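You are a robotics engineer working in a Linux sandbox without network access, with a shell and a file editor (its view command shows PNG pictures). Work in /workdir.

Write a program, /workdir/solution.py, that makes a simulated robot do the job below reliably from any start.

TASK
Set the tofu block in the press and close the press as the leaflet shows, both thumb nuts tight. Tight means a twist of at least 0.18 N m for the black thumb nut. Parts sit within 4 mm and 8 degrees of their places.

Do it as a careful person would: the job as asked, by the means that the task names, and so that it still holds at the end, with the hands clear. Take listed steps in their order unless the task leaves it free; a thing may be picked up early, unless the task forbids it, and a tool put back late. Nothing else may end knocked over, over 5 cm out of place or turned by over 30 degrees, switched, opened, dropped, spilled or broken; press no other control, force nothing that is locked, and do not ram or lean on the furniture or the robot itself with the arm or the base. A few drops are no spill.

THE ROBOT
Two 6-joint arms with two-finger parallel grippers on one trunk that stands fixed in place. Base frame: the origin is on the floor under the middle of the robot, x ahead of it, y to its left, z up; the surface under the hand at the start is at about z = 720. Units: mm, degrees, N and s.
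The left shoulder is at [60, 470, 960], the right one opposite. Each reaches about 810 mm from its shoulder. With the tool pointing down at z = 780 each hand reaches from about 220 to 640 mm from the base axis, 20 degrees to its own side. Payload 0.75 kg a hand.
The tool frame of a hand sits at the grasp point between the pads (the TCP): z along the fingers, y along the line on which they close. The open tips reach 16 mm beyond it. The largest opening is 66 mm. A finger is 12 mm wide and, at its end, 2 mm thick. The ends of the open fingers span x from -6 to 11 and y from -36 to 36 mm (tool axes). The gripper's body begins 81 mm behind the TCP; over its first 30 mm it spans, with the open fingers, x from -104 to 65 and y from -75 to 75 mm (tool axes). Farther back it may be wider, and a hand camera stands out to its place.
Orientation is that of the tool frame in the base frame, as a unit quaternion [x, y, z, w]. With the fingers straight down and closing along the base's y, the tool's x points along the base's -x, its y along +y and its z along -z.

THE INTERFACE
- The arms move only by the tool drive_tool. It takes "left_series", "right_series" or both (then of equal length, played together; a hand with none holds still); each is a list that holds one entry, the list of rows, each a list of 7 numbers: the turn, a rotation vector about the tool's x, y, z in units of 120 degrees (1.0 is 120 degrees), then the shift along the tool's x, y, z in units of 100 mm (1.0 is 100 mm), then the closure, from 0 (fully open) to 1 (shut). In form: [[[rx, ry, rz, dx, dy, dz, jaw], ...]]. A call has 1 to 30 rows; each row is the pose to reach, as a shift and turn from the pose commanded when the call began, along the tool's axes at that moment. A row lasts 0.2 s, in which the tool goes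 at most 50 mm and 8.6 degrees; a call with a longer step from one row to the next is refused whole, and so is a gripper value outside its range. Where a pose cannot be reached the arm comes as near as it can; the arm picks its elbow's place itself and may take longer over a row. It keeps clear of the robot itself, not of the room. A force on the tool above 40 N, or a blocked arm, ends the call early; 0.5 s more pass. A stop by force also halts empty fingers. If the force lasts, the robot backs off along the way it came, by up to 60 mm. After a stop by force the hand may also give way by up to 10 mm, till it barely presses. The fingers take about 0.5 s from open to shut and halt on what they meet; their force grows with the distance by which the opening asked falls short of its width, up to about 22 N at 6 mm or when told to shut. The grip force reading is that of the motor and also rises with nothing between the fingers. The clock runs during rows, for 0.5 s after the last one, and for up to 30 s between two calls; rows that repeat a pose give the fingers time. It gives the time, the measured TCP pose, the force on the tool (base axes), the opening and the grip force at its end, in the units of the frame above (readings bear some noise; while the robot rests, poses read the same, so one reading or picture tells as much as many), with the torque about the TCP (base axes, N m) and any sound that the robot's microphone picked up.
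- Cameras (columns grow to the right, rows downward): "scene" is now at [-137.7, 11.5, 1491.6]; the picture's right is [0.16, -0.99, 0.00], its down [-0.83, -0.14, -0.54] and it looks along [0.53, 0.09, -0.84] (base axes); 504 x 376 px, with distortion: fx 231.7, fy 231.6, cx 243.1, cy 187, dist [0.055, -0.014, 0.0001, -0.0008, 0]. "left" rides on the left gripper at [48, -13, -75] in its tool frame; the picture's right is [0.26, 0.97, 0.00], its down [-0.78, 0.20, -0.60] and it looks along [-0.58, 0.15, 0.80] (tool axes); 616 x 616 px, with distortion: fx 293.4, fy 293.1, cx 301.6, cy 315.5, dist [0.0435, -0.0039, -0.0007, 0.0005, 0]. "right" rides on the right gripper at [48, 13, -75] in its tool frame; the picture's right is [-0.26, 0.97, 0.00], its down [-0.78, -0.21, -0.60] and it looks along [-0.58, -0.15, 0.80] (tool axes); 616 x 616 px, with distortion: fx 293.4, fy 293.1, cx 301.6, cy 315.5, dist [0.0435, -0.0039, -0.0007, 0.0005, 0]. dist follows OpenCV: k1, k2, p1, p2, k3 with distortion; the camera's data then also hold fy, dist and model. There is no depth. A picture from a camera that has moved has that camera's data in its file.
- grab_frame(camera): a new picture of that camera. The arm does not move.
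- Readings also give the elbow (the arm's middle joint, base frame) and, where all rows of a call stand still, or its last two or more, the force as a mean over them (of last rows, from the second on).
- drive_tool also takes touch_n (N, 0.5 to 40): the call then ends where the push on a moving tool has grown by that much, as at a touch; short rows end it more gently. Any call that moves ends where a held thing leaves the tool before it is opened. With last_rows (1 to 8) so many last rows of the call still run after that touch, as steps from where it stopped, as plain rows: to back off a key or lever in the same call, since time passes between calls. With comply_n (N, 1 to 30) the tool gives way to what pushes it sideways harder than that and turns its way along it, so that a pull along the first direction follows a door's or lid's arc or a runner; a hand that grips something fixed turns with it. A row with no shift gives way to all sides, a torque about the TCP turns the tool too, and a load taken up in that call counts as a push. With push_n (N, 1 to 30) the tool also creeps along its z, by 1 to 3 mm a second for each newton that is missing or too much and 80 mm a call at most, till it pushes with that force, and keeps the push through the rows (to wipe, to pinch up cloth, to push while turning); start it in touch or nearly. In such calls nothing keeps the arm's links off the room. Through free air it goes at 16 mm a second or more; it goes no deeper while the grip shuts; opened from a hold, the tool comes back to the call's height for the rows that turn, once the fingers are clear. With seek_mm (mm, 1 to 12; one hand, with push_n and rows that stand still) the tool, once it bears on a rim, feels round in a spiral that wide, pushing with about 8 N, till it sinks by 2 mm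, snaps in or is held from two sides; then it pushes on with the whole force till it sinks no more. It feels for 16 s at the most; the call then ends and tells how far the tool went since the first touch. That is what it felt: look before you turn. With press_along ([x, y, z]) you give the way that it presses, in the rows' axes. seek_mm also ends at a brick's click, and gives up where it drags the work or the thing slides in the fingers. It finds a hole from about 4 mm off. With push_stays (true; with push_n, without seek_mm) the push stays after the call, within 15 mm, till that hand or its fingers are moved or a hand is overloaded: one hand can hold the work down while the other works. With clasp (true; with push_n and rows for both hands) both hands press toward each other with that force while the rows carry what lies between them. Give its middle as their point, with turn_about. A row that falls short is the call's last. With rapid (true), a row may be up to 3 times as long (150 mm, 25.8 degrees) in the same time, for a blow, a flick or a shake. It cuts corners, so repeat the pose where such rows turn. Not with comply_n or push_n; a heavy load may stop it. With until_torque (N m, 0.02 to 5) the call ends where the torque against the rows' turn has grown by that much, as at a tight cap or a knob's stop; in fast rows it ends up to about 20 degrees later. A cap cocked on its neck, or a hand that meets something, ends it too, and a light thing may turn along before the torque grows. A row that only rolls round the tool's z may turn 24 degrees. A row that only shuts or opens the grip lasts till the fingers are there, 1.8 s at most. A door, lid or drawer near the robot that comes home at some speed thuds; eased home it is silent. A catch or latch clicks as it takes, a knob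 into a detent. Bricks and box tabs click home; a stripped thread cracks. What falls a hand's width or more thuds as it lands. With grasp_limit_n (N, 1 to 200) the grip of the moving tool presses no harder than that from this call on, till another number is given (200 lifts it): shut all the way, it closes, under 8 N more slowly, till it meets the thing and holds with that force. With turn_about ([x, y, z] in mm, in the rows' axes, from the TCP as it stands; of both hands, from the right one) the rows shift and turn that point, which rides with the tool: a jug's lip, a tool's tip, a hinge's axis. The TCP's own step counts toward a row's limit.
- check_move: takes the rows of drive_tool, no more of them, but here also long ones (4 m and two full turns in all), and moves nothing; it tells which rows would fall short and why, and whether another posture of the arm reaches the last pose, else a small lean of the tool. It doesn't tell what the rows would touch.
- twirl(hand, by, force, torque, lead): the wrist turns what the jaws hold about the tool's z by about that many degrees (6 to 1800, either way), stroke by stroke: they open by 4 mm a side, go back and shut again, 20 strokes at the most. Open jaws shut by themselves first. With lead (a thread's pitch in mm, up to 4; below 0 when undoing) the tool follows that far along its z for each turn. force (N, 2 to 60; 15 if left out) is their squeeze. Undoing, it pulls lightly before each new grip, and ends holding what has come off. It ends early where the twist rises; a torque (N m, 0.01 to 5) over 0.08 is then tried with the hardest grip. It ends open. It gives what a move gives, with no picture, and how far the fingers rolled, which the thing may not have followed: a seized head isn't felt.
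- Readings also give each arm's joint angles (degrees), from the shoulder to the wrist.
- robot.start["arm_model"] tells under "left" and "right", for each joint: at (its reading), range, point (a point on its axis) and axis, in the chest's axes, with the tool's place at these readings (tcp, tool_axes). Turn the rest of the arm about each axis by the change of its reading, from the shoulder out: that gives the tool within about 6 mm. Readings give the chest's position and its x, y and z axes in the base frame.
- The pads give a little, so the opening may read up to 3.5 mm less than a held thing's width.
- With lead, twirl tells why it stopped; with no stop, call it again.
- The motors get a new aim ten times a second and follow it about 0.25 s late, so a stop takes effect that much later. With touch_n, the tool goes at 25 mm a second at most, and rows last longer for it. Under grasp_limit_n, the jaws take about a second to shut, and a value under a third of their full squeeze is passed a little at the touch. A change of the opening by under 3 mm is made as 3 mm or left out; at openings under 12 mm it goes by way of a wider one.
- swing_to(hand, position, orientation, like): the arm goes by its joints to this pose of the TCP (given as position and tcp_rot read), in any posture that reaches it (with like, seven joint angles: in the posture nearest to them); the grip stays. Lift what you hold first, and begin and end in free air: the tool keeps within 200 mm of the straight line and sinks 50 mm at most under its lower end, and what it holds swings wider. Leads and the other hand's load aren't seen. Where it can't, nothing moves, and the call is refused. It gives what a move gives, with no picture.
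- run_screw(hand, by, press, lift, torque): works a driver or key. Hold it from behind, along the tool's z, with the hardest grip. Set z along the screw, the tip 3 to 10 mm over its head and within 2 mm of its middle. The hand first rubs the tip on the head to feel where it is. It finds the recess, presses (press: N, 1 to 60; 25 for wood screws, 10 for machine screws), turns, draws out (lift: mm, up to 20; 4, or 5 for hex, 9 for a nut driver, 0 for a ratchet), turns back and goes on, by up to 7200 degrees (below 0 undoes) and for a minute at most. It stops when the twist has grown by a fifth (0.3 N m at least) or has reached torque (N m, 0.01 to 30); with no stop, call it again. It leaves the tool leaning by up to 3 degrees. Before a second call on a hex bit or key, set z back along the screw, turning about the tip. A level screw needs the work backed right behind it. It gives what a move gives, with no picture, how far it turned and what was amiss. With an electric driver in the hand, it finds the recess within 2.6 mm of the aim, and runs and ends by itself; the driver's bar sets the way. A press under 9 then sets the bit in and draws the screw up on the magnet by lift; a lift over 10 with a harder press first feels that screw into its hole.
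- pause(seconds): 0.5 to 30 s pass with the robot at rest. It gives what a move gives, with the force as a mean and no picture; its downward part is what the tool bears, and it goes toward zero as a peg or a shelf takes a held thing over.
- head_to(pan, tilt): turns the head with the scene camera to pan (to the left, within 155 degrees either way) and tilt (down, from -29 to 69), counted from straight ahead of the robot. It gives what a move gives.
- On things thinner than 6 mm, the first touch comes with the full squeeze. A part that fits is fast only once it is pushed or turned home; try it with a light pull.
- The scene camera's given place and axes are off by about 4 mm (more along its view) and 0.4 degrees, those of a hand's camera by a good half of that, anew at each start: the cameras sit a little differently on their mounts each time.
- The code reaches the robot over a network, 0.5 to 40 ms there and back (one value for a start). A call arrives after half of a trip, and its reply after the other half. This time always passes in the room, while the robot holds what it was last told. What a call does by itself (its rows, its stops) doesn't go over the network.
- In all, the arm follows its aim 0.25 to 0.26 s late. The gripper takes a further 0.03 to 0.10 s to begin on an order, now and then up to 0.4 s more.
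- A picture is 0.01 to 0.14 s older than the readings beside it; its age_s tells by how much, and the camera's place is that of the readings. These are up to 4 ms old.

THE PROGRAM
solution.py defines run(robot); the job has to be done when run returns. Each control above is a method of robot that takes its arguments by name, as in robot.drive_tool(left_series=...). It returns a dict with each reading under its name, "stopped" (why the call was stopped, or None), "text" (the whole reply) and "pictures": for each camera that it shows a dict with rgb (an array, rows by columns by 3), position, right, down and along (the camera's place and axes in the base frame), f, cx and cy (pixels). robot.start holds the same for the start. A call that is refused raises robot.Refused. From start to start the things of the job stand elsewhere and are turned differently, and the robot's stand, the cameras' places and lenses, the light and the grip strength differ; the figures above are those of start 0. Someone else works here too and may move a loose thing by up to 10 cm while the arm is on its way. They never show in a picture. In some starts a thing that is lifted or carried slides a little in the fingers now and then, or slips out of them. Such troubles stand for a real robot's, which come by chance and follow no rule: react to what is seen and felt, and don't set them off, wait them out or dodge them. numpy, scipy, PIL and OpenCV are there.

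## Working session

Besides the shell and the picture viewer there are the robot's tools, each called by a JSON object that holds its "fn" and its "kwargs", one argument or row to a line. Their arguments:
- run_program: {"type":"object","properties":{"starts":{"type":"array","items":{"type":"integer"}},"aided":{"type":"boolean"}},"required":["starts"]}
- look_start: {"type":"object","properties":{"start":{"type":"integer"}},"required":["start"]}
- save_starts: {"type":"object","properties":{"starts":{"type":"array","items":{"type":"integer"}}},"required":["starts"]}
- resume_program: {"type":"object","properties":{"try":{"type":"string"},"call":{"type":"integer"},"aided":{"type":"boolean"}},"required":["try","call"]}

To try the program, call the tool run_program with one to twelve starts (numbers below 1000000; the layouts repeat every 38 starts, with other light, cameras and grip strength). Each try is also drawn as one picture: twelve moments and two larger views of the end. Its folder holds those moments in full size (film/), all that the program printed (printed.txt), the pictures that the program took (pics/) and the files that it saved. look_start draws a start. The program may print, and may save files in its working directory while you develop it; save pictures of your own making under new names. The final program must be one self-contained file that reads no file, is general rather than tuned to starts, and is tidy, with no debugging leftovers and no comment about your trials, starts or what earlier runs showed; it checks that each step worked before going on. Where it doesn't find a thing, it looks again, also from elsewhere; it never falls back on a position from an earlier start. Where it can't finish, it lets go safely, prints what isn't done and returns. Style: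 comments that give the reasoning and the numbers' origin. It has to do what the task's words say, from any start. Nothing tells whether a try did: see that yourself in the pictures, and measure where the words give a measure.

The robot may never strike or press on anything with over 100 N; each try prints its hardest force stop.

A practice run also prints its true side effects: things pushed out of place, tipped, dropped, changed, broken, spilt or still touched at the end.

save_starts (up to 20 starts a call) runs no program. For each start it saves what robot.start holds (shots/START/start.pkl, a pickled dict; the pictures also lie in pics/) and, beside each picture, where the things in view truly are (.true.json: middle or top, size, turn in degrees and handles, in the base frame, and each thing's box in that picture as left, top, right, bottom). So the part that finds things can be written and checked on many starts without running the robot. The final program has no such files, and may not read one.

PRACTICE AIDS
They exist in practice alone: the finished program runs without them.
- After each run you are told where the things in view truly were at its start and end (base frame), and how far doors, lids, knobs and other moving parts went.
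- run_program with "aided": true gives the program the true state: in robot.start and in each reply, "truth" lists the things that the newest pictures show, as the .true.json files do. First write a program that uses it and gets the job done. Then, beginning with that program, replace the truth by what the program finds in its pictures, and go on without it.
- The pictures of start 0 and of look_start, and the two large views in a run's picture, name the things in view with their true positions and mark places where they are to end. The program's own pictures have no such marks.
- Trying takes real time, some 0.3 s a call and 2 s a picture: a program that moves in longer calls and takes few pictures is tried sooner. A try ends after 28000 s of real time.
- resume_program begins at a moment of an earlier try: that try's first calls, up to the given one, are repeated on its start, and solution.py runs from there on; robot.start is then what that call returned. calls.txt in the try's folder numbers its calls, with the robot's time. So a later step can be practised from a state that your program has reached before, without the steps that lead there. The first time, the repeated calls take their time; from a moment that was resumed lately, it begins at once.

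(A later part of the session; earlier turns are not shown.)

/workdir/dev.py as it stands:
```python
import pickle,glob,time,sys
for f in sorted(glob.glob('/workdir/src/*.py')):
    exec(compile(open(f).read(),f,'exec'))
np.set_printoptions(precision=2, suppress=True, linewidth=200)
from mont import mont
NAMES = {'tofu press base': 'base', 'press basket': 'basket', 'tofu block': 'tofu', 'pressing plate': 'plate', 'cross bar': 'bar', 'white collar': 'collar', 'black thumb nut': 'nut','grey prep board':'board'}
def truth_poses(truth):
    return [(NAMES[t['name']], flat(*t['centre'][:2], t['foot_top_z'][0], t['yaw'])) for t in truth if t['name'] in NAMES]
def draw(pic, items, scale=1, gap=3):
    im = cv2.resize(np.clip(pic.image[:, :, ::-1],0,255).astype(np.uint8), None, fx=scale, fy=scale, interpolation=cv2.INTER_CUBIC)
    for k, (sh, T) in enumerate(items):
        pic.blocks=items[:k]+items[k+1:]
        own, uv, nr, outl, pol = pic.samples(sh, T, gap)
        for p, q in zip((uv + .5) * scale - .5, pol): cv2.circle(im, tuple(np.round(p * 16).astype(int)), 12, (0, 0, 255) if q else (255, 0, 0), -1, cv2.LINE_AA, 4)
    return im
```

{"fn": "run_program", "kwargs": {
  "starts": [40,47,50,54,56,59,61,62],
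  "aided": true
}}

```text
start 40: the program ran to its end; ended at 1047 s after 604 calls; force stops 0; side effects: none; picture: runs/037_start40/film.png
truly, at the start (base frame, mm): press basket middle [492.0, 259.0, 752.0], turned -13.0 degrees; tofu block middle [281.0, 274.0, 747.0], turned 88.0 degrees; pressing plate middle [282.0, 103.0, 743.0], turned -20.0 degrees; cross bar middle [437.0, -205.0, 745.0], turned -90.0 degrees; white collar middle [502.0, 159.0, 734.0], turned 72.0 degrees; white collar middle [360.0, -3.0, 734.0], turned -144.0 degrees; black thumb nut middle [362.0, -184.0, 740.0], turned 75.0 degrees; black thumb nut middle [252.0, -305.0, 740.0], turned 135.0 degrees; grey prep board middle [407.0, 20.0, 729.0], turned -90.0 degrees; tofu press base middle [487.0, 20.0, 782.0], turned -90.0 degrees; red pusher middle [342.0, 590.0, 763.0], turned -90.0 degrees
truly, at the end (base frame, mm): press basket middle [442.0, 34.0, 760.0], turned 87.0 degrees; tofu block middle [442.0, 32.0, 759.0], turned -93.0 degrees; pressing plate middle [442.0, 34.0, 791.0], turned -93.0 degrees; cross bar middle [442.0, 35.0, 811.0], turned 86.0 degrees; white collar middle [445.0, 111.0, 821.0], turned -132.0 degrees; white collar middle [437.0, -40.0, 822.0], turned -176.0 degrees; black thumb nut middle [446.0, 111.0, 838.0], turned -30.0 degrees; black thumb nut middle [438.0, -41.0, 839.0], turned 26.0 degrees; black sign middle [268.0, -565.0, 762.0], turned -90.0 degrees; red pusher middle [342.0, 590.0, 763.0], turned -90.0 degrees; sign foot middle [267.0, -565.0, 731.0], turned -90.0 degrees; toothpick cup middle [267.0, -670.0, 755.0], turned 90.0 degrees; green napkin middle [471.0, -605.0, 738.0], its own corners [[543.0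, -727.0, 721.0], [516.0, -637.0, 721.0], [410.0, -557.0, 722.0], [541.0, -621.0, 721.0]], 21% lying open; black wiper cage middle [362.0, 700.0, 750.0], turned -90.0 degrees; cone strainer middle [497.0, 690.0, 756.0], turned -90.0 degrees
calls 604 pics 148 sim 1047 real 2176 cpu 267 {'swing_to': 9, 'head_to': 1, 'grab_frame': 261, 'drive_tool': 1539}

start 47: the program ran to its end; ended at 939 s after 569 calls; force stops 0; side effects: none; picture: runs/037_start47/film.png
truly, at the start (base frame, mm): press basket middle [520.0, 307.0, 752.0], turned -122.0 degrees; tofu block middle [388.0, 291.0, 747.0], turned 68.0 degrees; pressing plate middle [415.0, 20.0, 743.0], turned 28.0 degrees; cross bar middle [537.0, -205.0, 745.0], turned -90.0 degrees; white collar middle [407.0, -358.0, 725.0], turned -143.0 degrees; white collar middle [624.0, -166.0, 734.0], turned 123.0 degrees; black thumb nut middle [452.0, -145.0, 740.0], turned 100.0 degrees; black thumb nut middle [605.0, -227.0, 740.0], turned -66.0 degrees; grey prep board middle [507.0, 20.0, 729.0], turned -90.0 degrees; tofu press base middle [587.0, 20.0, 782.0], turned -90.0 degrees
truly, at the end (base frame, mm): press basket middle [434.0, 28.0, 760.0], turned 88.0 degrees; tofu block middle [435.0, 28.0, 759.0], turned -92.0 degrees; pressing plate middle [434.0, 27.0, 791.0], turned -92.0 degrees; cross bar middle [434.0, 28.0, 811.0], turned -93.0 degrees; white collar middle [429.0, -48.0, 822.0], turned -102.0 degrees; white collar middle [436.0, 103.0, 821.0], turned -136.0 degrees; black thumb nut middle [437.0, 103.0, 838.0], turned 3.0 degrees; black thumb nut middle [430.0, -49.0, 839.0], turned 135.0 degrees; black sign middle [368.0, -565.0, 762.0], turned -90.0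 degrees; sign foot middle [367.0, -565.0, 731.0], turned -90.0 degrees; red pusher middle [442.0, 590.0, 763.0], turned -90.0 degrees; toothpick cup middle [367.0, -670.0, 755.0], turned 90.0 degrees; black wiper cage middle [462.0, 700.0, 750.0], turned -90.0 degrees; green napkin middle [571.0, -605.0, 738.0], its own corners [[644.0, -727.0, 721.0], [616.0, -637.0, 721.0], [510.0, -557.0, 722.0], [641.0, -621.0, 721.0]], 21% lying open
calls 569 pics 148 sim 939 real 1988 cpu 200 {'swing_to': 4, 'head_to': 1, 'grab_frame': 258, 'drive_tool': 1439}

start 50: the program ran to its end; ended at 889 s after 516 calls; force stops 0; side effects: none; picture: runs/037_start50/film.png
truly, at the start (base frame, mm): press basket middle [447.0, 302.0, 752.0], turned 169.0 degrees; tofu block middle [312.0, 273.0, 747.0], turned -54.0 degrees; pressing plate middle [336.0, 91.0, 743.0], turned 59.0 degrees; cross bar middle [437.0, -205.0, 745.0], turned -90.0 degrees; white collar middle [282.0, -19.0, 734.0], turned -65.0 degrees; white collar middle [386.0, -282.0, 734.0], turned -129.0 degrees; black thumb nut middle [256.0, -270.0, 740.0], turned -98.0 degrees; black thumb nut middle [303.0, -109.0, 740.0], turned -167.0 degrees; grey prep board middle [407.0, 20.0, 729.0], turned -90.0 degrees; tofu press base middle [487.0, 20.0, 782.0], turned -90.0 degrees; tofu press leaflet middle [738.0, -5.0, 853.0], turned -90.0 degrees
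truly, at the end (base frame, mm): press basket middle [440.0, 33.0, 760.0], turned 88.0 degrees; tofu block middle [442.0, 33.0, 759.0], turned -92.0 degrees; pressing plate middle [441.0, 34.0, 791.0], turned 88.0 degrees; cross bar middle [440.0, 33.0, 811.0], turned 88.0 degrees; white collar middle [442.0, 108.0, 821.0], turned 177.0 degrees; white collar middle [437.0, -43.0, 823.0], turned -144.0 degrees; black thumb nut middle [436.0, -43.0, 839.0], turned 128.0 degrees; black thumb nut middle [442.0, 109.0, 838.0], turned 54.0 degrees; black sign middle [268.0, -565.0, 762.0], turned -90.0 degrees; red pusher middle [342.0, 590.0, 763.0], turned -90.0 degrees; sign foot middle [267.0, -565.0, 731.0], turned -90.0 degrees; toothpick cup middle [267.0, -670.0, 755.0], turned 90.0 degrees; green napkin middle [471.0, -605.0, 738.0], its own corners [[543.0, -727.0, 721.0], [516.0, -637.0, 721.0], [410.0, -557.0, 722.0], [541.0, -621.0, 721.0]], 21% lying open; black wiper cage middle [362.0, 700.0, 750.0], turned -90.0 degrees; cone strainer middle [497.0, 690.0, 756.0], turned -90.0 degrees
calls 516 pics 134 sim 889 real 1913 cpu 201 {'swing_to': 3, 'head_to': 1, 'grab_frame': 239, 'drive_tool': 1374}

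start 54: the program ran to its end; ended at 981 s after 566 calls; force stops 0; side effects: none; picture: runs/037_start54/film.png
truly, at the start (base frame, mm): press basket middle [384.0, 311.0, 752.0], turned -173.0 degrees; tofu block middle [374.0, 188.0, 747.0], turned 120.0 degrees; pressing plate middle [386.0, 46.0, 743.0], turned 165.0 degrees; cross bar middle [537.0, -205.0, 745.0], turned -90.0 degrees; white collar middle [493.0, 50.0, 734.0], turned 165.0 degrees; white collar middle [429.0, -355.0, 725.0], turned -150.0 degrees; black thumb nut middle [383.0, -153.0, 740.0], turned 148.0 degrees; black thumb nut middle [482.0, -210.0, 740.0], turned 48.0 degrees; grey prep board middle [507.0, 20.0, 729.0], turned -90.0 degrees; tofu press base middle [587.0, 20.0, 782.0], turned -90.0 degrees
truly, at the end (base frame, mm): press basket middle [444.0, 29.0, 760.0], turned -90.0 degrees; tofu block middle [444.0, 29.0, 759.0], turned -90.0 degrees; pressing plate middle [444.0, 29.0, 791.0], turned 90.0 degrees; cross bar middle [443.0, 29.0, 811.0], turned 89.0 degrees; white collar middle [444.0, 105.0, 821.0], turned -30.0 degrees; white collar middle [442.0, -46.0, 822.0], turned -168.0 degrees; black thumb nut middle [444.0, 105.0, 838.0], turned 1.0 degrees; black thumb nut middle [443.0, -47.0, 839.0], turned 152.0 degrees; black sign middle [368.0, -565.0, 762.0], turned -90.0 degrees; sign foot middle [367.0, -565.0, 731.0], turned -90.0 degrees; red pusher middle [442.0, 590.0, 763.0], turned -90.0 degrees; toothpick cup middle [367.0, -670.0, 755.0], turned 90.0 degrees; black wiper cage middle [462.0, 700.0, 750.0], turned -90.0 degrees; green napkin middle [571.0, -605.0, 738.0], its own corners [[643.0, -727.0, 721.0], [616.0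, -637.0, 721.0], [510.0, -557.0, 722.0], [641.0, -621.0, 721.0]], 21% lying open
calls 566 pics 145 sim 981 real 2021 cpu 244 {'swing_to': 5, 'head_to': 1, 'grab_frame': 261, 'drive_tool': 1420}

start 56: the program ran to its end; ended at 912 s after 542 calls; force stops 0; side effects: none; picture: runs/037_start56/film.png
truly, at the start (base frame, mm): press basket middle [474.0, 321.0, 752.0], turned 123.0 degrees; tofu block middle [309.0, 250.0, 747.0], turned -24.0 degrees; pressing plate middle [287.0, 94.0, 743.0], turned -136.0 degrees; cross bar middle [437.0, -155.0, 745.0], turned -90.0 degrees; white collar middle [279.0, 4.0, 734.0], turned -57.0 degrees; white collar middle [388.0, 138.0, 734.0], turned 99.0 degrees; black thumb nut middle [497.0, -87.0, 740.0], turned 95.0 degrees; black thumb nut middle [518.0, -164.0, 740.0], turned 62.0 degrees; grey prep board middle [407.0, 70.0, 729.0], turned -90.0 degrees; tofu press base middle [487.0, 70.0, 782.0], turned -90.0 degrees; tofu press leaflet middle [722.0, 87.0, 853.0], turned -81.0 degrees
truly, at the end (base frame, mm): press basket middle [428.0, 50.0, 760.0], turned 91.0 degrees; tofu block middle [427.0, 50.0, 759.0], turned -89.0 degrees; pressing plate middle [428.0, 50.0, 791.0], turned -90.0 degrees; cross bar middle [428.0, 49.0, 811.0], turned -89.0 degrees; white collar middle [429.0, -26.0, 822.0], turned 128.0 degrees; white collar middle [426.0, 125.0, 822.0], turned 126.0 degrees; black thumb nut middle [427.0, 126.0, 838.0], turned -56.0 degrees; black thumb nut middle [428.0, -26.0, 838.0], turned 134.0 degrees; black sign middle [268.0, -515.0, 762.0], turned -90.0 degrees; sign foot middle [267.0, -515.0, 731.0], turned -90.0 degrees; toothpick cup middle [267.0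, -620.0, 755.0], turned 90.0 degrees; red pusher middle [342.0, 640.0, 763.0], turned -90.0 degrees; green napkin middle [471.0, -555.0, 738.0], its own corners [[543.0, -677.0, 721.0], [516.0, -587.0, 721.0], [410.0, -507.0, 722.0], [541.0, -571.0, 721.0]], 21% lying open; black wiper cage middle [362.0, 750.0, 750.0], turned -90.0 degrees; cone strainer middle [497.0, 740.0, 756.0], turned -90.0 degrees
calls 542 pics 132 sim 912 real 1890 cpu 181 {'swing_to': 4, 'head_to': 1, 'grab_frame': 228, 'drive_tool': 1391}

start 59: the program ran to its end; ended at 910 s after 533 calls; force stops 0; side effects: none; picture: runs/037_start59/film.png
truly, at the start (base frame, mm): press basket middle [510.0, 209.0, 752.0], turned -49.0 degrees; tofu block middle [386.0, 322.0, 747.0], turned -122.0 degrees; pressing plate middle [350.0, 80.0, 743.0], turned -172.0 degrees; cross bar middle [437.0, -205.0, 745.0], turned -90.0 degrees; white collar middle [285.0, -147.0, 734.0], turned -139.0 degrees; white collar middle [380.0, -93.0, 734.0], turned 150.0 degrees; black thumb nut middle [306.0, -284.0, 740.0], turned 64.0 degrees; black thumb nut middle [265.0, -216.0, 740.0], turned -104.0 degrees; grey prep board middle [407.0, 20.0, 729.0], turned -90.0 degrees; tofu press base middle [487.0, 20.0, 782.0], turned -90.0 degrees; tofu press leaflet middle [733.0, -9.0, 853.0], turned -86.0 degrees
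truly, at the end (base frame, mm): press basket middle [439.0, 36.0, 760.0], turned -92.0 degrees; tofu block middle [437.0, 35.0, 759.0], turned 88.0 degrees; pressing plate middle [439.0, 37.0, 791.0], turned -92.0 degrees; cross bar middle [438.0, 34.0, 811.0], turned 87.0 degrees; white collar middle [433.0, -40.0, 822.0], turned -160.0 degrees; white collar middle [441.0, 111.0, 821.0], turned 140.0 degrees; black thumb nut middle [435.0, -41.0, 839.0], turned -120.0 degrees; black thumb nut middle [441.0, 111.0, 838.0], turned -109.0 degrees; black sign middle [268.0, -565.0, 762.0], turned -90.0 degrees; red pusher middle [342.0, 590.0, 763.0], turned -90.0 degrees; sign foot middle [267.0, -565.0, 731.0], turned -90.0 degrees; toothpick cup middle [267.0, -670.0, 755.0], turned 90.0 degrees; green napkin middle [471.0, -605.0, 738.0], its own corners [[543.0, -727.0, 721.0], [516.0, -637.0, 721.0], [410.0, -557.0, 722.0], [541.0, -621.0, 721.0]], 21% lying open; black wiper cage middle [362.0, 700.0, 750.0], turned -90.0 degrees; cone strainer middle [497.0, 690.0, 756.0], turned -90.0 degrees
calls 533 pics 133 sim 910 real 1946 cpu 208 {'swing_to': 3, 'head_to': 1, 'grab_frame': 240, 'drive_tool': 1411}

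start 61: the program ran to its end; ended at 1057 s after 588 calls; force stops 0; side effects: none; picture: runs/037_start61/film.png
truly, at the start (base frame, mm): press basket middle [494.0, 199.0, 752.0], turned -101.0 degrees; tofu block middle [364.0, 244.0, 747.0], turned 30.0 degrees; pressing plate middle [359.0, 68.0, 743.0], turned -17.0 degrees; cross bar middle [437.0, -205.0, 745.0], turned -90.0 degrees; white collar middle [268.0, 108.0, 734.0], turned -24.0 degrees; white collar middle [394.0, -48.0, 734.0], turned -117.0 degrees; black thumb nut middle [378.0, -126.0, 740.0], turned -120.0 degrees; black thumb nut middle [256.0, -2.0, 740.0], turned -48.0 degrees; grey prep board middle [407.0, 20.0, 729.0], turned -90.0 degrees; tofu press base middle [487.0, 20.0, 782.0], turned -90.0 degrees; tofu press leaflet middle [745.0, 47.0, 853.0], turned -89.0 degrees
truly, at the end (base frame, mm): press basket middle [444.0, 28.0, 760.0], turned 88.0 degrees; tofu block middle [444.0, 29.0, 759.0], turned 88.0 degrees; pressing plate middle [443.0, 28.0, 791.0], turned 88.0 degrees; cross bar middle [445.0, 27.0, 811.0], turned -92.0 degrees; white collar middle [447.0, 103.0, 822.0], turned 4.0 degrees; white collar middle [441.0, -48.0, 822.0], turned 139.0 degrees; black thumb nut middle [442.0, -48.0, 839.0], turned -89.0 degrees; black thumb nut middle [447.0, 104.0, 838.0], turned -158.0 degrees; black sign middle [268.0, -565.0, 762.0], turned -90.0 degrees; red pusher middle [342.0, 590.0, 763.0], turned -90.0 degrees; sign foot middle [267.0, -565.0, 731.0], turned -90.0 degrees; toothpick cup middle [267.0, -670.0, 755.0], turned 90.0 degrees; green napkin middle [471.0, -605.0, 738.0], its own corners [[543.0, -727.0, 721.0], [516.0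, -637.0, 721.0], [410.0, -557.0, 722.0], [541.0, -621.0, 721.0]], 21% lying open; black wiper cage middle [362.0, 700.0, 750.0], turned -90.0 degrees; cone strainer middle [497.0, 690.0, 756.0], turned -90.0 degrees
calls 588 pics 145 sim 1057 real 2111 cpu 272 {'swing_to': 19, 'head_to': 1, 'grab_frame': 252, 'drive_tool': 1471}

start 62: the program ran to its end; ended at 1015 s after 598 calls; force stops 1, the hardest at 40 N; side effects: none; picture: runs/037_start62/film.png
truly, at the start (base frame, mm): press basket middle [543.0, 291.0, 752.0], turned 9.0 degrees; tofu block middle [371.0, 202.0, 747.0], turned -139.0 degrees; pressing plate middle [369.0, 52.0, 743.0], turned -111.0 degrees; cross bar middle [487.0, -205.0, 745.0], turned -90.0 degrees; white collar middle [327.0, -221.0, 734.0], turned -80.0 degrees; white collar middle [318.0, -359.0, 725.0], turned -27.0 degrees; black thumb nut middle [550.0, -220.0, 740.0], turned -146.0 degrees; black thumb nut middle [318.0, -51.0, 740.0], turned -3.0 degrees; grey prep board middle [457.0, 20.0, 729.0], turned -90.0 degrees; tofu press base middle [537.0, 20.0, 782.0], turned -90.0 degrees
truly, at the end (base frame, mm): press basket middle [444.0, 35.0, 760.0], turned -93.0 degrees; tofu block middle [444.0, 36.0, 759.0], turned -93.0 degrees; pressing plate middle [444.0, 35.0, 791.0], turned -93.0 degrees; cross bar middle [443.0, 36.0, 811.0], turned 87.0 degrees; white collar middle [446.0, 111.0, 821.0], turned 18.0 degrees; white collar middle [438.0, -39.0, 822.0], turned -161.0 degrees; black thumb nut middle [439.0, -40.0, 839.0], turned 55.0 degrees; black thumb nut middle [447.0, 112.0, 838.0], turned -131.0 degrees; black sign middle [318.0, -565.0, 762.0], turned -90.0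 degrees; sign foot middle [317.0, -565.0, 731.0], turned -90.0 degrees; red pusher middle [392.0, 590.0, 763.0], turned -90.0 degrees; toothpick cup middle [317.0, -670.0, 755.0], turned 90.0 degrees; green napkin middle [521.0, -605.0, 738.0], its own corners [[593.0, -727.0, 721.0], [566.0, -637.0, 721.0], [460.0, -557.0, 722.0], [591.0, -621.0, 721.0]], 21% lying open; black wiper cage middle [412.0, 700.0, 750.0], turned -90.0 degrees; cone strainer middle [547.0, 690.0, 756.0], turned -90.0 degrees
calls 598 pics 163 sim 1015 real 2060 cpu 232 {'swing_to': 8, 'head_to': 1, 'grab_frame': 289, 'drive_tool': 1449}
```

```bash
cd /workdir; for f in runs/037*/out.txt; do echo "### $f"; grep -n "SETBACK\|STOPPED\|sound\|== search\|== right\|RESET" $f | cut -c1-170; tail -n 1 $f; awk '/== screw/{if(s)print s; s=$0" :"} /twist/{t[++n]=$3} /^   nut/{if(n){s=s" ["; for(i=(n>4?n-3:1);i<=n;i++)s=s" "t[i]; s=s"]"}; n=0} END{print s}' $f | cut -c1-220; done
```

```text
### runs/037_start40/out.txt
36:== SETBACK the basket is not as it was
38:== search basket
50:== SETBACK the basket is not where it was
201:== SETBACK the nut is not as it was
203:== search nut
The press is closed and both nuts are tight.
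== screw -1 97.7 False right :
== screw 1 98.5 True left : [ 0.04 0.07 0.03 0.06] [ 0.06 0.04 0.04 0.02] [ 0.25 0.25 0.33 0.43]
== screw -1 inf True right : [ 0.22 0.21 0.22 0.2] [ 0.25 0.29 0.3 0.33] [ 0.32]
### runs/037_start47/out.txt
The press is closed and both nuts are tight.
== screw -1 97.7 False right :
== screw 1 98.5 True left : [ 0.06 0.06 0.02 0.06] [ 0.06 0.05 0.02 0.11] [ 0.13 0.23 0.31 0.41]
== screw -1 inf True right : [ 0.21 0.23 0.19 0.24] [ 0.24 0.25 0.26 0.33]
### runs/037_start50/out.txt
The press is closed and both nuts are tight.
== screw -1 97.7 False right :
== screw 1 98.4 True left : [ 0.07 0.04 0.06 0.05] [ 0.06 0.05 0.07 0.05] [ 0.06 0.04 0.07 0.61]
== screw -1 inf True right : [ 0.63]
### runs/037_start54/out.txt
52:== SETBACK the basket is not as it was
54:== search basket
The press is closed and both nuts are tight.
== screw -1 97.7 False right :
== screw 1 98.5 True left : [ 0.04 0.01 0.05 0.05] [ -0.02 0.07 0.04 0.03] [ 0.2 0.25 0.27 0.35]
== screw -1 inf True right : [ 0.25 0.23 0.25 0.27] [ 0.29 0.27 0.32]
### runs/037_start56/out.txt
The press is closed and both nuts are tight.
== screw -1 97.7 False right :
== screw 1 98.6 True left : [ 0.07 0.01 0.02 0.05] [ 0.17 0.22 0.25 0.34]
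== screw -1 inf True right : [ 0.19 0.23 0.25 0.26] [ 0.25 0.28 0.32 0.3]
### runs/037_start59/out.txt
The press is closed and both nuts are tight.
== screw -1 97.7 False right :
== screw 1 98.7 True left : [ -0.0 0.06 0.01 0.03] [ 0.04 0.02 0.08 0.13] [ 0.23 0.24 0.3 0.34]
== screw -1 inf True right : [ 0.21 0.22 0.25 0.3] [ 0.28 0.26 0.28 0.31]
### runs/037_start61/out.txt
73:   [128] drive_tool STOPPED: stopped in row 5 (left hand): the held thing left the tool; the commanded pose is now the measured one
74:== SETBACK the left arm was stopped in row 5 (left hand): the held thing left the tool; the commanded pose is now the measured one
105:   [182] drive_tool STOPPED: stopped in row 5 (right hand): the held thing left the tool; the commanded pose is now the measured one
106:   [182] sound ['heard: thud']
107:== SETBACK the right arm was stopped in row 5 (right hand): the held thing left the tool; the commanded pose is now the measured one
110:== search plate
115:== SETBACK the plate is not as it was
119:== SETBACK the plate is not as it was
121:== search plate
The press is closed and both nuts are tight.
== screw -1 97.7 False right :
== screw 1 98.3 True left : [ 0.08 0.05 0.05 0.05] [ 0.05 0.05 0.14 0.1] [ 0.23 0.25 0.31 0.36]
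== screw -1 inf True right : [ 0.22 0.23 0.15 0.23] [ 0.26 0.28 0.28 0.3]
### runs/037_start62/out.txt
160:== SETBACK the collar does not go home
166:   [272] drive_tool STOPPED: stopped in row 1 (right hand): the force on the tool passed its limit at 40 N (the readings are from after the stop); the commanded pose 
The press is closed and both nuts are tight.
== screw -1 97.7 False right :
== screw 1 98.3 True left : [ 0.01 0.02 0.0 0.02] [ 0.04 0.03 0.05 0.05] [ 0.08 0.03 0.07 0.66]
== screw -1 inf True right : [ 0.18 0.15 0.11 0.26] [ 0.34]
```

```bash
cd /workdir; sed -n 30,62p runs/037_start40/out.txt | cut -c1-200; echo ...; sed -n 195,208p runs/037_start40/out.txt | cut -c1-200; echo; echo 61; sed -n 100,128p runs/037_start61/out.txt | cut -c1-220; echo; echo 62; sed -n 128,180p runs/037_start62/out.txt | cut -c1-220
```

```text
   gripped 6.6 7.9
  pic20 [64] l z814 base0.99 boar0.65 bar1.00 plat1.00 nut0.84 nut0.85 coll1.00
-- call 64 t 132.8
== install basket left 8 [ -32.   32.   43. -180.    0.    9.]
  pic21 [66] l z862 base0.98 boar0.87 bask0.95 coll0.95
  pic22 [69] l z801 base1.00 boar0.89 bask0.05! coll0.99
== SETBACK the basket is not as it was
-- call 75 t 150.0
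== search basket
  pic23 [77] l z914 base0.96 boar0.70 bask-0.07! coll0.89 || basket est [497. 257. 752.   0.] true [[420, 281, 752, 0]]
  pic24 [82] l z914 base1.00 boar0.97 plat0.88 tofu0.97 bask-1.31! || basket est [280. 268. 752. 180.] true [[420, 281, 752, 0]]
-- call 82 t 180.4
== install basket left 6 [-34.  32.  43. 180.  -0.   0.]
  pic25 [84] l z864 base0.99 boar0.97 bask0.98 coll0.80 || basket est [426. 281. 752.   0.] true [[420, 281, 752, 0]]
  pic26 [87] l z800 boar0.96 bask0.98 || basket est [426. 281. 752.   0.] true [[420, 281, 752, 0]]
   sink [1.15 0.87] 1.3
   gripped 2.0 33.5
  pic27 [91] l z801 base1.00 boar0.87 bask0.99 | held [-34.7  31.6  43.1 179.8  -0.1  -0.3] rel [244.   20.7  28.6  76.9   0.2] true [243.7  21.3  29.   77. ]
  pic28 [93] l z906 base0.98 boar1.00 bask0.17! coll0.87 | held [-34.7  31.6  43.1 179.8  -0.1  -0.3] rel [244.3  21.4 134.5  76.7   0.6] true [241.8  13.2  92.   77. ]
  pic29 [94] l z908 base0.96 boar1.00 bask0.17! coll0.87 | held [-34.7  31.6  43.1 179.8  -0.1  -0.3] rel [243.9  20.5 135.7  76.7   0.3] true [241.8  12.2  94.   77. ]
== SETBACK the basket is not where it was
   sink [4.96 8.  ] 11.1
  pic30 [100] l z833 base0.99 boar0.95 bask0.93 || basket est [429. 282. 752.   0.] true [[424, 282, 752, 0]]
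-- call 105 t 232.1
== install basket left 6 [-34. -32.  43. 180.  -0.   0.]
  pic31 [107] l z861 base1.00 boar0.88 bask0.98 || basket est [429. 282. 752.   0.] true [[424, 282, 752, 0]]
  pic32 [110] l z802 boar0.92 bask0.99 || basket est [429. 282. 752.   0.] true [[424, 282, 752, 0]]
   sink [ 0.18 -0.76] 2.0
   gripped 2.0 32.9
  pic33 [115] l z800 boar0.92 bask0.97 coll0.89 | held [ -33.8  -31.5   41.7 -179.9    0.1   -0.3] rel [245.2  16.4  28.9  77.1   0.4] true [243.7  18.3  29.   78. ]
  pic34 [117] l z811 base1.00 boar0.76 bask0.96 | held [ -33.7  -31.5   41.7 -179.8    0.1   -0.2] rel [148.   13.8  40.5 -68.7   0.5] true [147.8  14.6  41.  -68. ]
  pic35 [119] l z905 base0.98 boar0.92 tofu1.00 bask0.95 | held [ -33.7  -31.6   41.8 -179.8    0.1   -0.2] rel [147.7  12.2 133.4 -68.6   0.5] true [146.8  12.6 134.  -68. ]
  pic36 [121] l z901 base1.00 boar0.48! plat0.98 tofu1.00 bask0.94 | held [ -33.6  -31.6   41.7 -179.8    0.1   -0.1] rel [ 67.1   3.1 129.4 -34.3   0.4] true [ 67.    3.2 129.  -34. ]
...
   sink [2.38 1.37] 1.1
  pic115 [324] r z751 base0.70 boar0.73 plat0.92 bask0.81 nut0.88 | held [  0.8  -0.1  22.2   0.4 179.9  -0.1] rel [-76.2 137.4  -1.1 -28.8   0.7] true [-77.4 136.7   0.   31. ]
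  pic116 [328] r z812 base0.95 boar0.61! bar0.80 plat0.66 bask0.93 nut0.84 coll0.89
-- call 328 t 596.6
== install nut left 0 [  0.   0.  22. 180.  -0.   0.]
  pic117 [332] l z838 base1.00 boar0.40! bask1.00 nut0.61!
== SETBACK the nut is not as it was
-- call 337 t 615.0
== search nut
  pic118 [341] r z915 base0.93 boar0.70 bar0.96 plat0.19! bask0.91 nut0.85 coll1.00 || nut est [300. -38. 741.   0.] true [[300, -38, 740, 0], [438, -39, 845, 0]]
-- call 341 t 625.0
== install nut left 0 [  0.   0.  22. 156.  90.   0.]
  pic119 [344] l z838 base0.98 boar0.86 bar0.80 plat0.58! bask1.00 nut0.82 || nut est [299. -38. 741.   0.] true [[300, -38, 740, 0], [438, -39, 845, 0]]
  pic120 [347] l z777 boar0.88 bask0.99 nut0.92 || nut est [299. -38. 741.   0.] true [[300, -38, 740, 0], [438, -39, 845, 0]]

61
   sink [1.92 0.66] 2.6
   gripped 15.0 24.4
  pic59 [177] r z782 boar0.99 bar1.00 plat0.97 coll0.92 | held [   8.3   -0.    24.1   -0.1 -162.6   -0.2] rel [-247.2  140.9   28.7   73.4    0.5] true [-249.  140.   29.   74.]
  pic60 [179] r z807 base0.99 boar0.94 bar1.00 plat0.99 bask0.96 | held [   9.4   -0.4   30.7    0.1 -161.    -1.1] rel [-160.    90.9   45.9   47.8    5.5] true [-159.   91.   42.   48.]
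  pic61 [181] r z891 base0.97 boar0.99 bar0.95 plat0.99 bask0.97 | held [  10.6   -0.5   37.8    0.  -159.5   -1.1] rel [-158.6   90.8  122.6   47.7    6.9] true [-158.   91.  117.   48.]
   [182] drive_tool STOPPED: stopped in row 5 (right hand): the held thing left the tool; the commanded pose is now the measured one
   [182] sound ['heard: thud']
== SETBACK the right arm was stopped in row 5 (right hand): the held thing left the tool; the commanded pose is now the measured one
  pic62 [189] r z959 base0.96 boar1.00 bar0.94 plat-0.14! tofu0.98 bask0.88 nut0.86 nut0.65 coll0.89 || plate est [397. -53. 749.   0.] true [[361, -62, 759, 18]]
-- call 191 t 351.6
== search plate
  pic63 [193] r z914 base0.88 boar0.98 bar0.93 plat-0.33! tofu1.00 bask1.00 nut0.86 nut0.65 coll0.87 || plate est [397. -53. 749.   0.] true [[361, -62, 759, 18]]
-- call 193 t 356.0
== install plate left 9 [ -2.   0.  26. 180.  -0.   0.]
  pic64 [196] l z855 base0.95 boar0.91 bar0.99 plat-0.42! tofu1.00 bask0.95 nut0.78 coll0.89 || plate est [365. -60. 759.  18.] true [[330, -72, 743, 0]]
== SETBACK the plate is not as it was
-- call 201 t 397.6
== install plate left 17 [  -0.    0.   26. -180.    0.    9.]
  pic65 [203] l z843 base0.99 boar0.81 bar0.99 plat-0.45! tofu0.93 bask0.99 nut0.89 coll0.04! || plate est [335. -70. 743.   0.] true [[306, -84, 743, 0]]
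== SETBACK the plate is not as it was
-- call 208 t 420.2
== search plate
  pic66 [211] r z915 base0.83 boar0.99 bar1.00 plat-0.39! tofu1.00 bask0.98 nut0.83 nut0.81 || plate est [335. -70. 743.   0.] true [[306, -84, 743, 0]]
-- call 211 t 426.9
== install plate left 22 [  -0.    0.   26. -180.    0.    9.]
  pic67 [214] l z843 base0.98 boar0.86 bar1.00 plat0.97 bask0.94 nut0.86 coll0.81 || plate est [310. -82. 743.   0.] true [[306, -84, 743, 0]]
  pic68 [217] l z786 boar0.97 bar0.99 plat0.98 bask1.00 nut0.74 || plate est [310. -82. 743.   0.] true [[306, -84, 743, 0]]
   sink [1.54 1.74] 2.0
   gripped 15.0 23.8

62
== seated collar [  0.6  -0.2   0.1   0.2  -0.1 134.8]
-- call 215 t 381.0
== install collar right 107 [   2.   -6.   18. -126.   96.   34.]
  pic80 [218] r z819 base0.91 boar0.90 bar0.74 plat0.36! bask0.94 nut0.94 coll0.82
  pic81 [221] r z767 base0.92 boar0.91 nut0.89 coll0.84
   sink [3.77 1.08] 2.7
   sink [3.73 1.12] 0.9
   gripped 22.3 32.6
  pic82 [226] r z778 boar0.97 nut0.90 coll0.98 | held [   1.8   -5.7   15.3 -124.9  101.6   32.6] rel [-256.9  111.4   33.1  -86.9    3.6] true [-256.1  113.5   33.     4. ]
  pic83 [228] r z779 base0.95 boar0.94 nut0.96 coll0.98 | held [   1.8   -5.5   15.2 -124.9  101.6   32.6] rel [-168.6   82.3   34.1   85.8    0.7] true [-166.6   83.9   34.    -4. ]
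  pic84 [230] r z815 base0.83 boar0.88 nut0.99 coll0.93 | held [   1.8   -5.5   15.1 -124.7  101.7   32.7] rel [-168.3   80.9   70.7   86.1    0.5] true [-165.6   81.9   71.    -3. ]
  pic85 [232] r z840 base0.97 boar0.92 bar0.96 bask0.91 nut0.83 coll0.92 coll0.99 | held [   2.    -6.    14.7 -124.4  101.5   33.2] rel [-80.7  52.   95.9  75.1   2.5] true [-78.1  52.4  95.  -20. ]
  pic86 [234] r z865 base0.88 boar0.97 bar0.98 plat0.86 bask0.96 coll0.97 coll1.00 | held [   2.    -6.    14.8 -124.3  101.6   33.1] rel [ -3.3  25.7 120.6  62.    2.1] true [ -0.6  25.  120.  -33. ]
  pic87 [236] r z882 base1.00 boar0.92 bar0.98 coll0.95 | held [   2.    -5.9   14.7 -124.3  101.6   33.1] rel [ 75.7   0.4 137.5  45.    2.3] true [ 77.   -1.3 137.  -50. ]
  pic88 [238] r z860 base0.87 boar0.91 bar1.00 plat0.99 bask1.00 coll0.97 | held [   2.    -5.9   14.7 -124.2  101.7   33. ] rel [ 76.    0.4 116.2  45.3   1.8] true [ 78.   -1.4 115.  -50. ]
   sink [3.91 9.32] 7.5
  pic89 [240] r z851 base0.92 boar0.91 bar1.00 plat1.00 bask1.00 coll0.94 | held [   2.    -6.    14.7 -124.1  101.7   33.1] rel [ 79.6  -1.6 107.4  45.3   2.5] true [ 81.   -3.4 106.  -50. ]
  pic90 [242] r z859 base0.87 boar0.89 bar1.00 plat0.88 bask1.00 coll0.92 | held [   2.    -6.    14.8 -123.9  101.7   33.1] rel [ 75.6   0.5 114.4  45.1   1.4] true [ 77.   -1.3 113.  -51. ]
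   sink [4.06 9.15] 10.8
  pic91 [244] r z851 base0.90 boar0.92 bar1.00 plat1.00 bask1.00 coll0.92 | held [   2.    -6.3   14.6 -123.   101.1   34.2] rel [ 78.3  -2.7 106.9  45.    1.1] true [ 79.9  -4.4 106.  -51. ]
  pic92 [246] r z862 base0.81 boar0.90 bar0.99 plat1.00 bask1.00 coll0.92 | held [   2.    -6.2   14.5 -122.8  100.9   34.3] rel [ 76.7  -1.  118.2  45.1   0.3] true [ 79.   -2.4 118.  -51. ]
   sink [2.93 8.8 ] 11.8
  pic93 [248] r z851 base0.91 boar0.91 bar1.00 plat1.00 bask1.00 coll0.91 | held [   1.9   -6.3   14.5 -122.5  100.6   34.6] rel [ 78.4  -1.7 106.9  45.    0.8] true [ 80.   -3.4 106.  -51. ]
  pic94 [250] r z863 base0.84 boar0.91 bar1.00 plat1.00 bask1.00 coll0.94 | held [   1.9   -6.3   14.4 -122.4  100.5   34.6] rel [ 77.5   0.4 118.8  45.2   0.5] true [ 79.   -1.4 118.  -51. ]
   sink [3.66 9.05] 11.4
  pic95 [252] r z851 base0.89 boar0.87 bar1.00 plat1.00 bask1.00 coll0.91 | held [   1.9   -6.3   14.4 -122.2  100.2   34.8] rel [ 78.2  -2.8 107.   45.    0.7] true [ 79.9  -4.4 106.  -52. ]
  pic96 [254] r z858 base0.85 boar0.90 bar1.00 plat0.87 bask1.00 coll0.89 | held [   1.9   -6.4   14.4 -122.   100.1   35. ] rel [ 74.7   0.8 113.8  45.1   0.7] true [ 77.   -1.3 114.  -52. ]
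   sink [2.43 8.76] 9.2
  pic97 [256] r z851 base0.91 boar0.89 bar1.00 plat0.95 bask1.00 coll0.91 | held [   1.8   -6.3   14.3 -122.   100.    34.8] rel [ 78.   -1.2 107.   45.3   0.9] true [ 80.   -3.4 106.  -52. ]
  pic98 [258] r z860 base0.87 boar0.90 bar0.99 plat1.00 bask1.00 coll0.94 | held [   1.8   -6.2   14.3 -121.9  100.    34.8] rel [ 75.5   0.1 115.9  45.1   0.3] true [ 78.   -1.4 115.  -52. ]
   sink [0.53 8.98] 8.7
  pic99 [260] r z850 base0.92 boar0.90 bar1.00 plat0.90 bask0.99 coll0.92 | held [   1.8   -6.3   14.3 -121.8   99.9   34.9] rel [ 75.4   0.3 106.7  45.7   0.3] true [ 77.  -2. 106. -51.]
== SETBACK the collar does not go home
  pic100 [263] r z850 base0.92 boar0.91 bar1.00 plat0.87 bask0.99 coll0.94 | held [   1.8   -6.3   14.3 -121.8   99.8   34.9] rel [ 75.4   0.3 106.5  45.9   0.2] true [ 78.  -2. 106. -51.]
  pic101 [265] r z867 base0.91 boar0.94 bar0.99 plat0.88 bask0.97 coll0.94 coll0.98 | held [   1.8   -6.3   14.3 -121.8   99.8   34.8] rel [-17.2  32.2 122.2  63.3   6.7] true [-14.5  30.8 120.  -33. ]
  pic102 [267] r z806 base0.78 boar0.83 bar0.91 plat0.49! bask0.90 nut0.86 coll0.91 | held [   1.8   -6.2   14.3 -121.7   99.8   34.7] rel [-105.    61.8   61.9   76.9    7.5] true [-102.1   60.2   60.   -19. ]
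  pic103 [269] r z784 base0.95 boar0.93 nut0.97 coll0.92 | held [   1.8   -6.2   14.3 -121.7   99.8   34.6] rel [-184.2   86.9   39.3   85.5    5. ] true [-182.5   84.8   38.   -11. ]
   sink [4.01 4.08] 11.2
   [272] drive_tool STOPPED: stopped in row 1 (right hand): the force on the tool passed its limit at 40 N (the readings are from after the stop); the commanded pose is now the measured one
  pic104 [277] r z800 base0.86 boar0.89 bar0.82 plat0.58! bask0.87 nut0.92 coll0.84 coll0.72 || collar est [ 331. -218.  734.    0.] true [[330, -219, 734, 0], [439, -35, 822, 0]]
-- call 280 t 473.6
== aside collar right 17 [327.  22. 729.]
  pic105 [283] r z825 boar0.92 nut0.87 coll0.92 || collar est [ 331. -218.  734.    0.] true [[330, -219, 734, 0], [439, -35, 822, 0]]
  pic106 [286] r z765 boar0.90 nut0.91 coll0.98 || collar est [ 331. -217.  734.    0.] true [[330, -219, 734, 0], [439, -35, 822, 0]]
   sink [3.55 1.19] 1.3
   sink [ 1.7  -1.51] 1.8
   gripped 22.7 33.3
  pic107 [291] r z776 boar0.93 nut0.89 coll0.94 | held [  0.3   0.   16.9  -0.6 179.5  -0.4] rel [-261.   107.4   29.9  -89.2    0.6] true [-260.9  104.5   31.    -7. ]
  pic108 [293] r z776 base0.75 boar0.78 bar0.93 nut0.88 coll0.95 | held [  0.3   0.   16.9  -1.  179.4  -0.5] rel [-173.5  108.    29.7  -67.8    0.4] true [-173.9  106.    30.    15. ]
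  pic109 [295] r z789 boar0.98 bar0.75 plat0.71 bask0.92 nut0.89 coll0.95 | held [  0.4   0.   16.8  -1.1 179.4  -0.5] rel [-96.6 110.9  42.8 -48.    0.3] true [-96.9 109.3  43.   35. ]
  pic110 [297] r z776 base0.98 boar0.99 bar0.94 bask0.94 nut0.73 coll0.95 | held [  0.3   0.1  16.9  -1.1 179.7  -0.5] rel [-20.9 114.5  29.5 -27.6   0.7] true [-21.  113.7  30.   34. ]
  pic111 [299] r z756 base0.97 boar0.98 bask0.93 nut0.86 coll0.95 | held [  0.3   0.1  16.9  -1.1 179.6  -0.5] rel [-19.9 114.    9.1 -27.5   0.1] true [-20.  113.7  10.   35. ]
   sink [0.41 1.8 ] 5.1
```

```bash
cd /workdir; export OMP_NUM_THREADS=1; awk '$1>=268 && $1<=278' runs/037_start62/trace.txt; python3 show.py 037_start62 3 1.5 "[82,88,89,99,103,104]" 1 170,170,460,460; grep -h "== install\|== aside\|== base" runs/037*/out.txt | awk '{c=($2=="base")?$4:$5; print $2,($2=="base")?"":$3,c}' | sort -k1,1 -k2,2 -k3,3n | awk '{k=$1" "$2; if($1=="base"){k="base";v=$2}else v=$3; a[k]=a[k]" "v} END{for(k in a)print k,":",a[k]}'
```

```text
268 457.6 real 5.9 right rows 7 [346.1, -146.8, 778.8] F [2.8, 2.4, -2.3] M [-0.02, 0.06, 0.05] open 21.2 grip 33.3 pics 0
270 460.1 real 3.5 right rows 7 [320.1, -227.0, 778.7] F [2.3, 1.9, -1.7] M [-0.05, -0.08, -0.05] open 21.2 grip 33.1 pics 0
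271 462.6 real 4.6 right rows 10 [322.1, -226.0, 743.1] F [-6.6, -6.7, 11.2] M [-0.03, -0.05, -0.1] open 21.2 grip 32.5 pics 0
272 463.4 real 1.7 right rows 2 [320.6, -225.3, 743.4] F [0.8, -1.7, -0.7] M [0.03, -0.01, 0.01] open 29.8 grip 0.0 pics 0
274 465.3 real 1.0 right rows 2 [322.3, -224.3, 744.1] F [1.5, 0.8, -0.1] M [0.03, 0.06, 0.05] open 44.1 grip 0.2 pics 0
275 466.9 real 1.5 right rows 5 [331.0, -256.1, 794.8] F [2.7, 1.2, -2.2] M [-0.02, -0.08, -0.08] open 44.1 grip 0.2 pics 0
276 468.0 real 1.2 right rows 2 [331.0, -256.1, 795.0] F [1.0, 0.6, -1.6] M [-0.08, -0.08, -0.06] open 65.9 grip 0.1 pics 0
278 471.9 real 3.1 right rows 6 [341.7, -287.0, 845.9] F [1.1, 1.2, -1.8] M [-0.03, -0.08, -0.08] open 65.9 grip 0.1 pics 0
install collar :  17 17 17 17 19 20 20 20 21 21 22 22 27 28 44 46 107
install basket :  2 5 6 6 6 6 6 6 6 8 8
base :  36 36 36 36 36 36 51 58
aside collar :  0 1 1 9 17
install plate :  2 2 2 3 5 9 9 17 18 20 22
aside nut :  0 0 0 11 16 24 24
install bar :  15 16 17 17 18 19 21 30
aside plate :  0 0 0 0 0 40
install nut :  0 0 0 0 0 0 0 0 0 2 2 3 4 5 6 8 9
install tofu :  22 23 23 23 25 26 26 30 40
```

View /workdir/v/a.png

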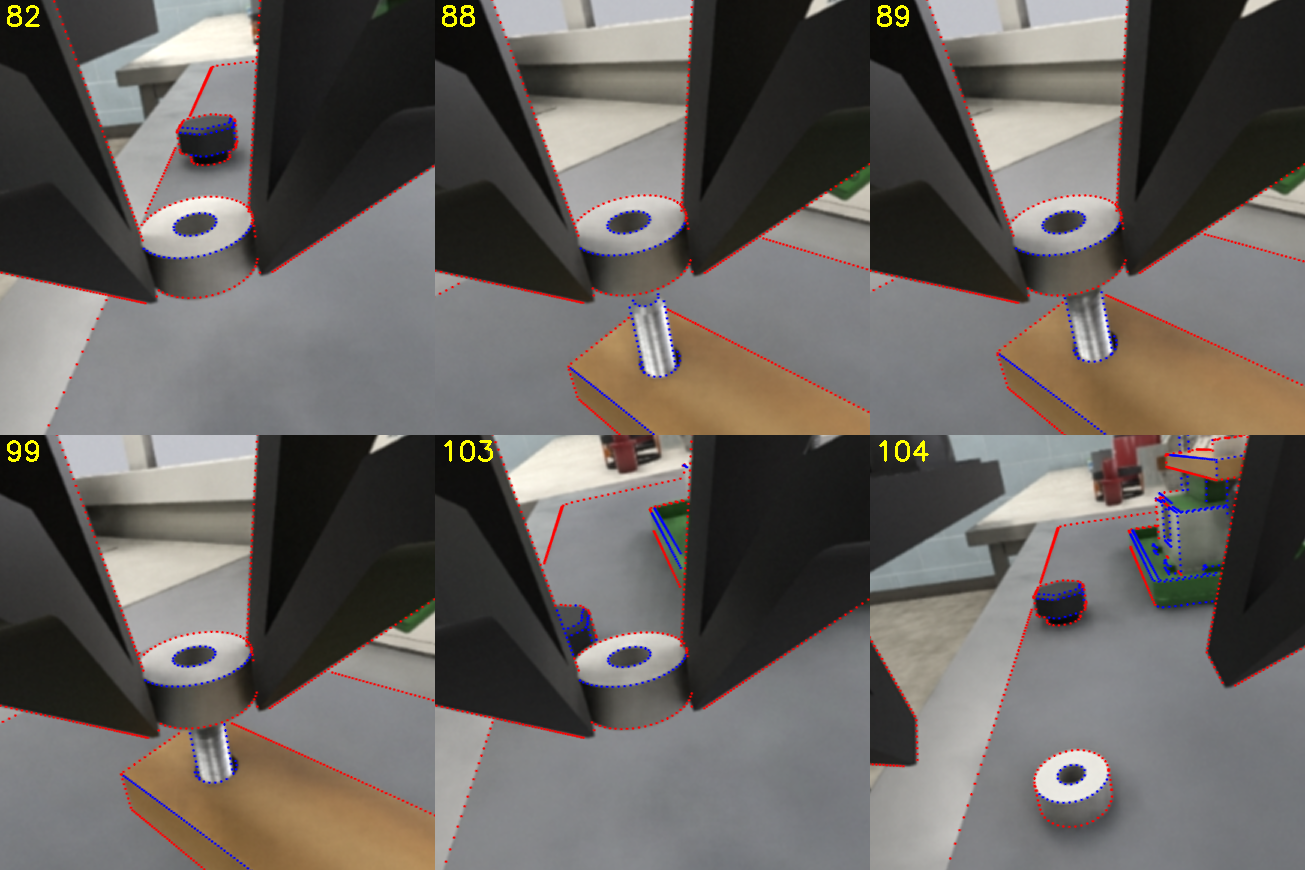

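```bash
cd /workdir && ls && wc -l src/*.py && cat mk.sh && cat ed.py
```

```text
ba.py
ba006.pkl
cams006.pkl
ck.py
dev.py
devlog.py
e1.py
ed.py
epi.py
exp1.py
exp10.py
exp11.py
exp12.py
exp13.py
exp14.py
exp15.py
exp16.py
exp17.py
exp2.py
exp3.py
exp4.py
exp5.py
exp6.py
exp7.py
exp8.py
exp9.py
fcal.py
fing.pkl
ftri.py
fz.py
geo.pkl
geo.py
lay.py
lib0.py
mk.sh
ml.py
mont.py
n1.txt
n2.txt
o0.pkl
o1.pkl
o1.txt
o2.txt
old41.txt
pics
plot.py
replay.py
runs
sc.py
shots
show.py
sm.sh
solution.py
src
src_bak1
src_bak2
src_bak3
src_bak4
src_bak5
src_bak6
src_bak7
start0
strays.pkl
t1.py
t10.py
t11.py
t12.py
t13.py
t14.py
t15.py
t16.py
t17.py
t18.py
t19.py
t2.py
t20.py
t21.py
t22.py
t23.py
t24.py
t25.py
t26.py
t27.py
t28.py
t29.py
t3.py
t30.py
t31.py
t32.py
t33.py
t34.py
t35.py
t36.py
t37.py
t38.py
t39.py
t4.py
t40.py
t41.py
t42.py
t43.py
t44.py
t45.py
t46.py
t47.py
t48.py
t49.py
t5.py
t50.py
t51.py
t52.py
t6.py
t7.py
t8.py
t9.py
v
vis0.py
zoom.py
    82 src/a_geo.py
   179 src/b_arm.py
   253 src/c_shapes.py
   224 src/d_see.py
   434 src/e_world.py
   257 src/f_plan.py
   273 src/g_move.py
   291 src/h_job.py
  1993 total
#!/bin/bash
# mk.sh [extra files]: build solution.py
cat src/*.py "$@" > solution.py && python3 -c "compile(open('solution.py').read(),'s','exec')"
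def sub(f,*pairs):
    f='src/'+f if not f.endswith('devlog.py') else f
    s=open(f).read()
    for a,b in zip(pairs[::2],pairs[1::2]):
        assert s.count(a)==1,(f,a,s.count(a)); s=s.replace(a,b)
    open(f,'w').write(s)
def between(f,a,b,new):
    f='src/'+f
    s=open(f).read(); assert s.count(a)==1,(a,s.count(a)); i=s.index(a); j=s.index(b,i) if b else len(s); open(f,'w').write(s[:i]+new+s[j:])
```

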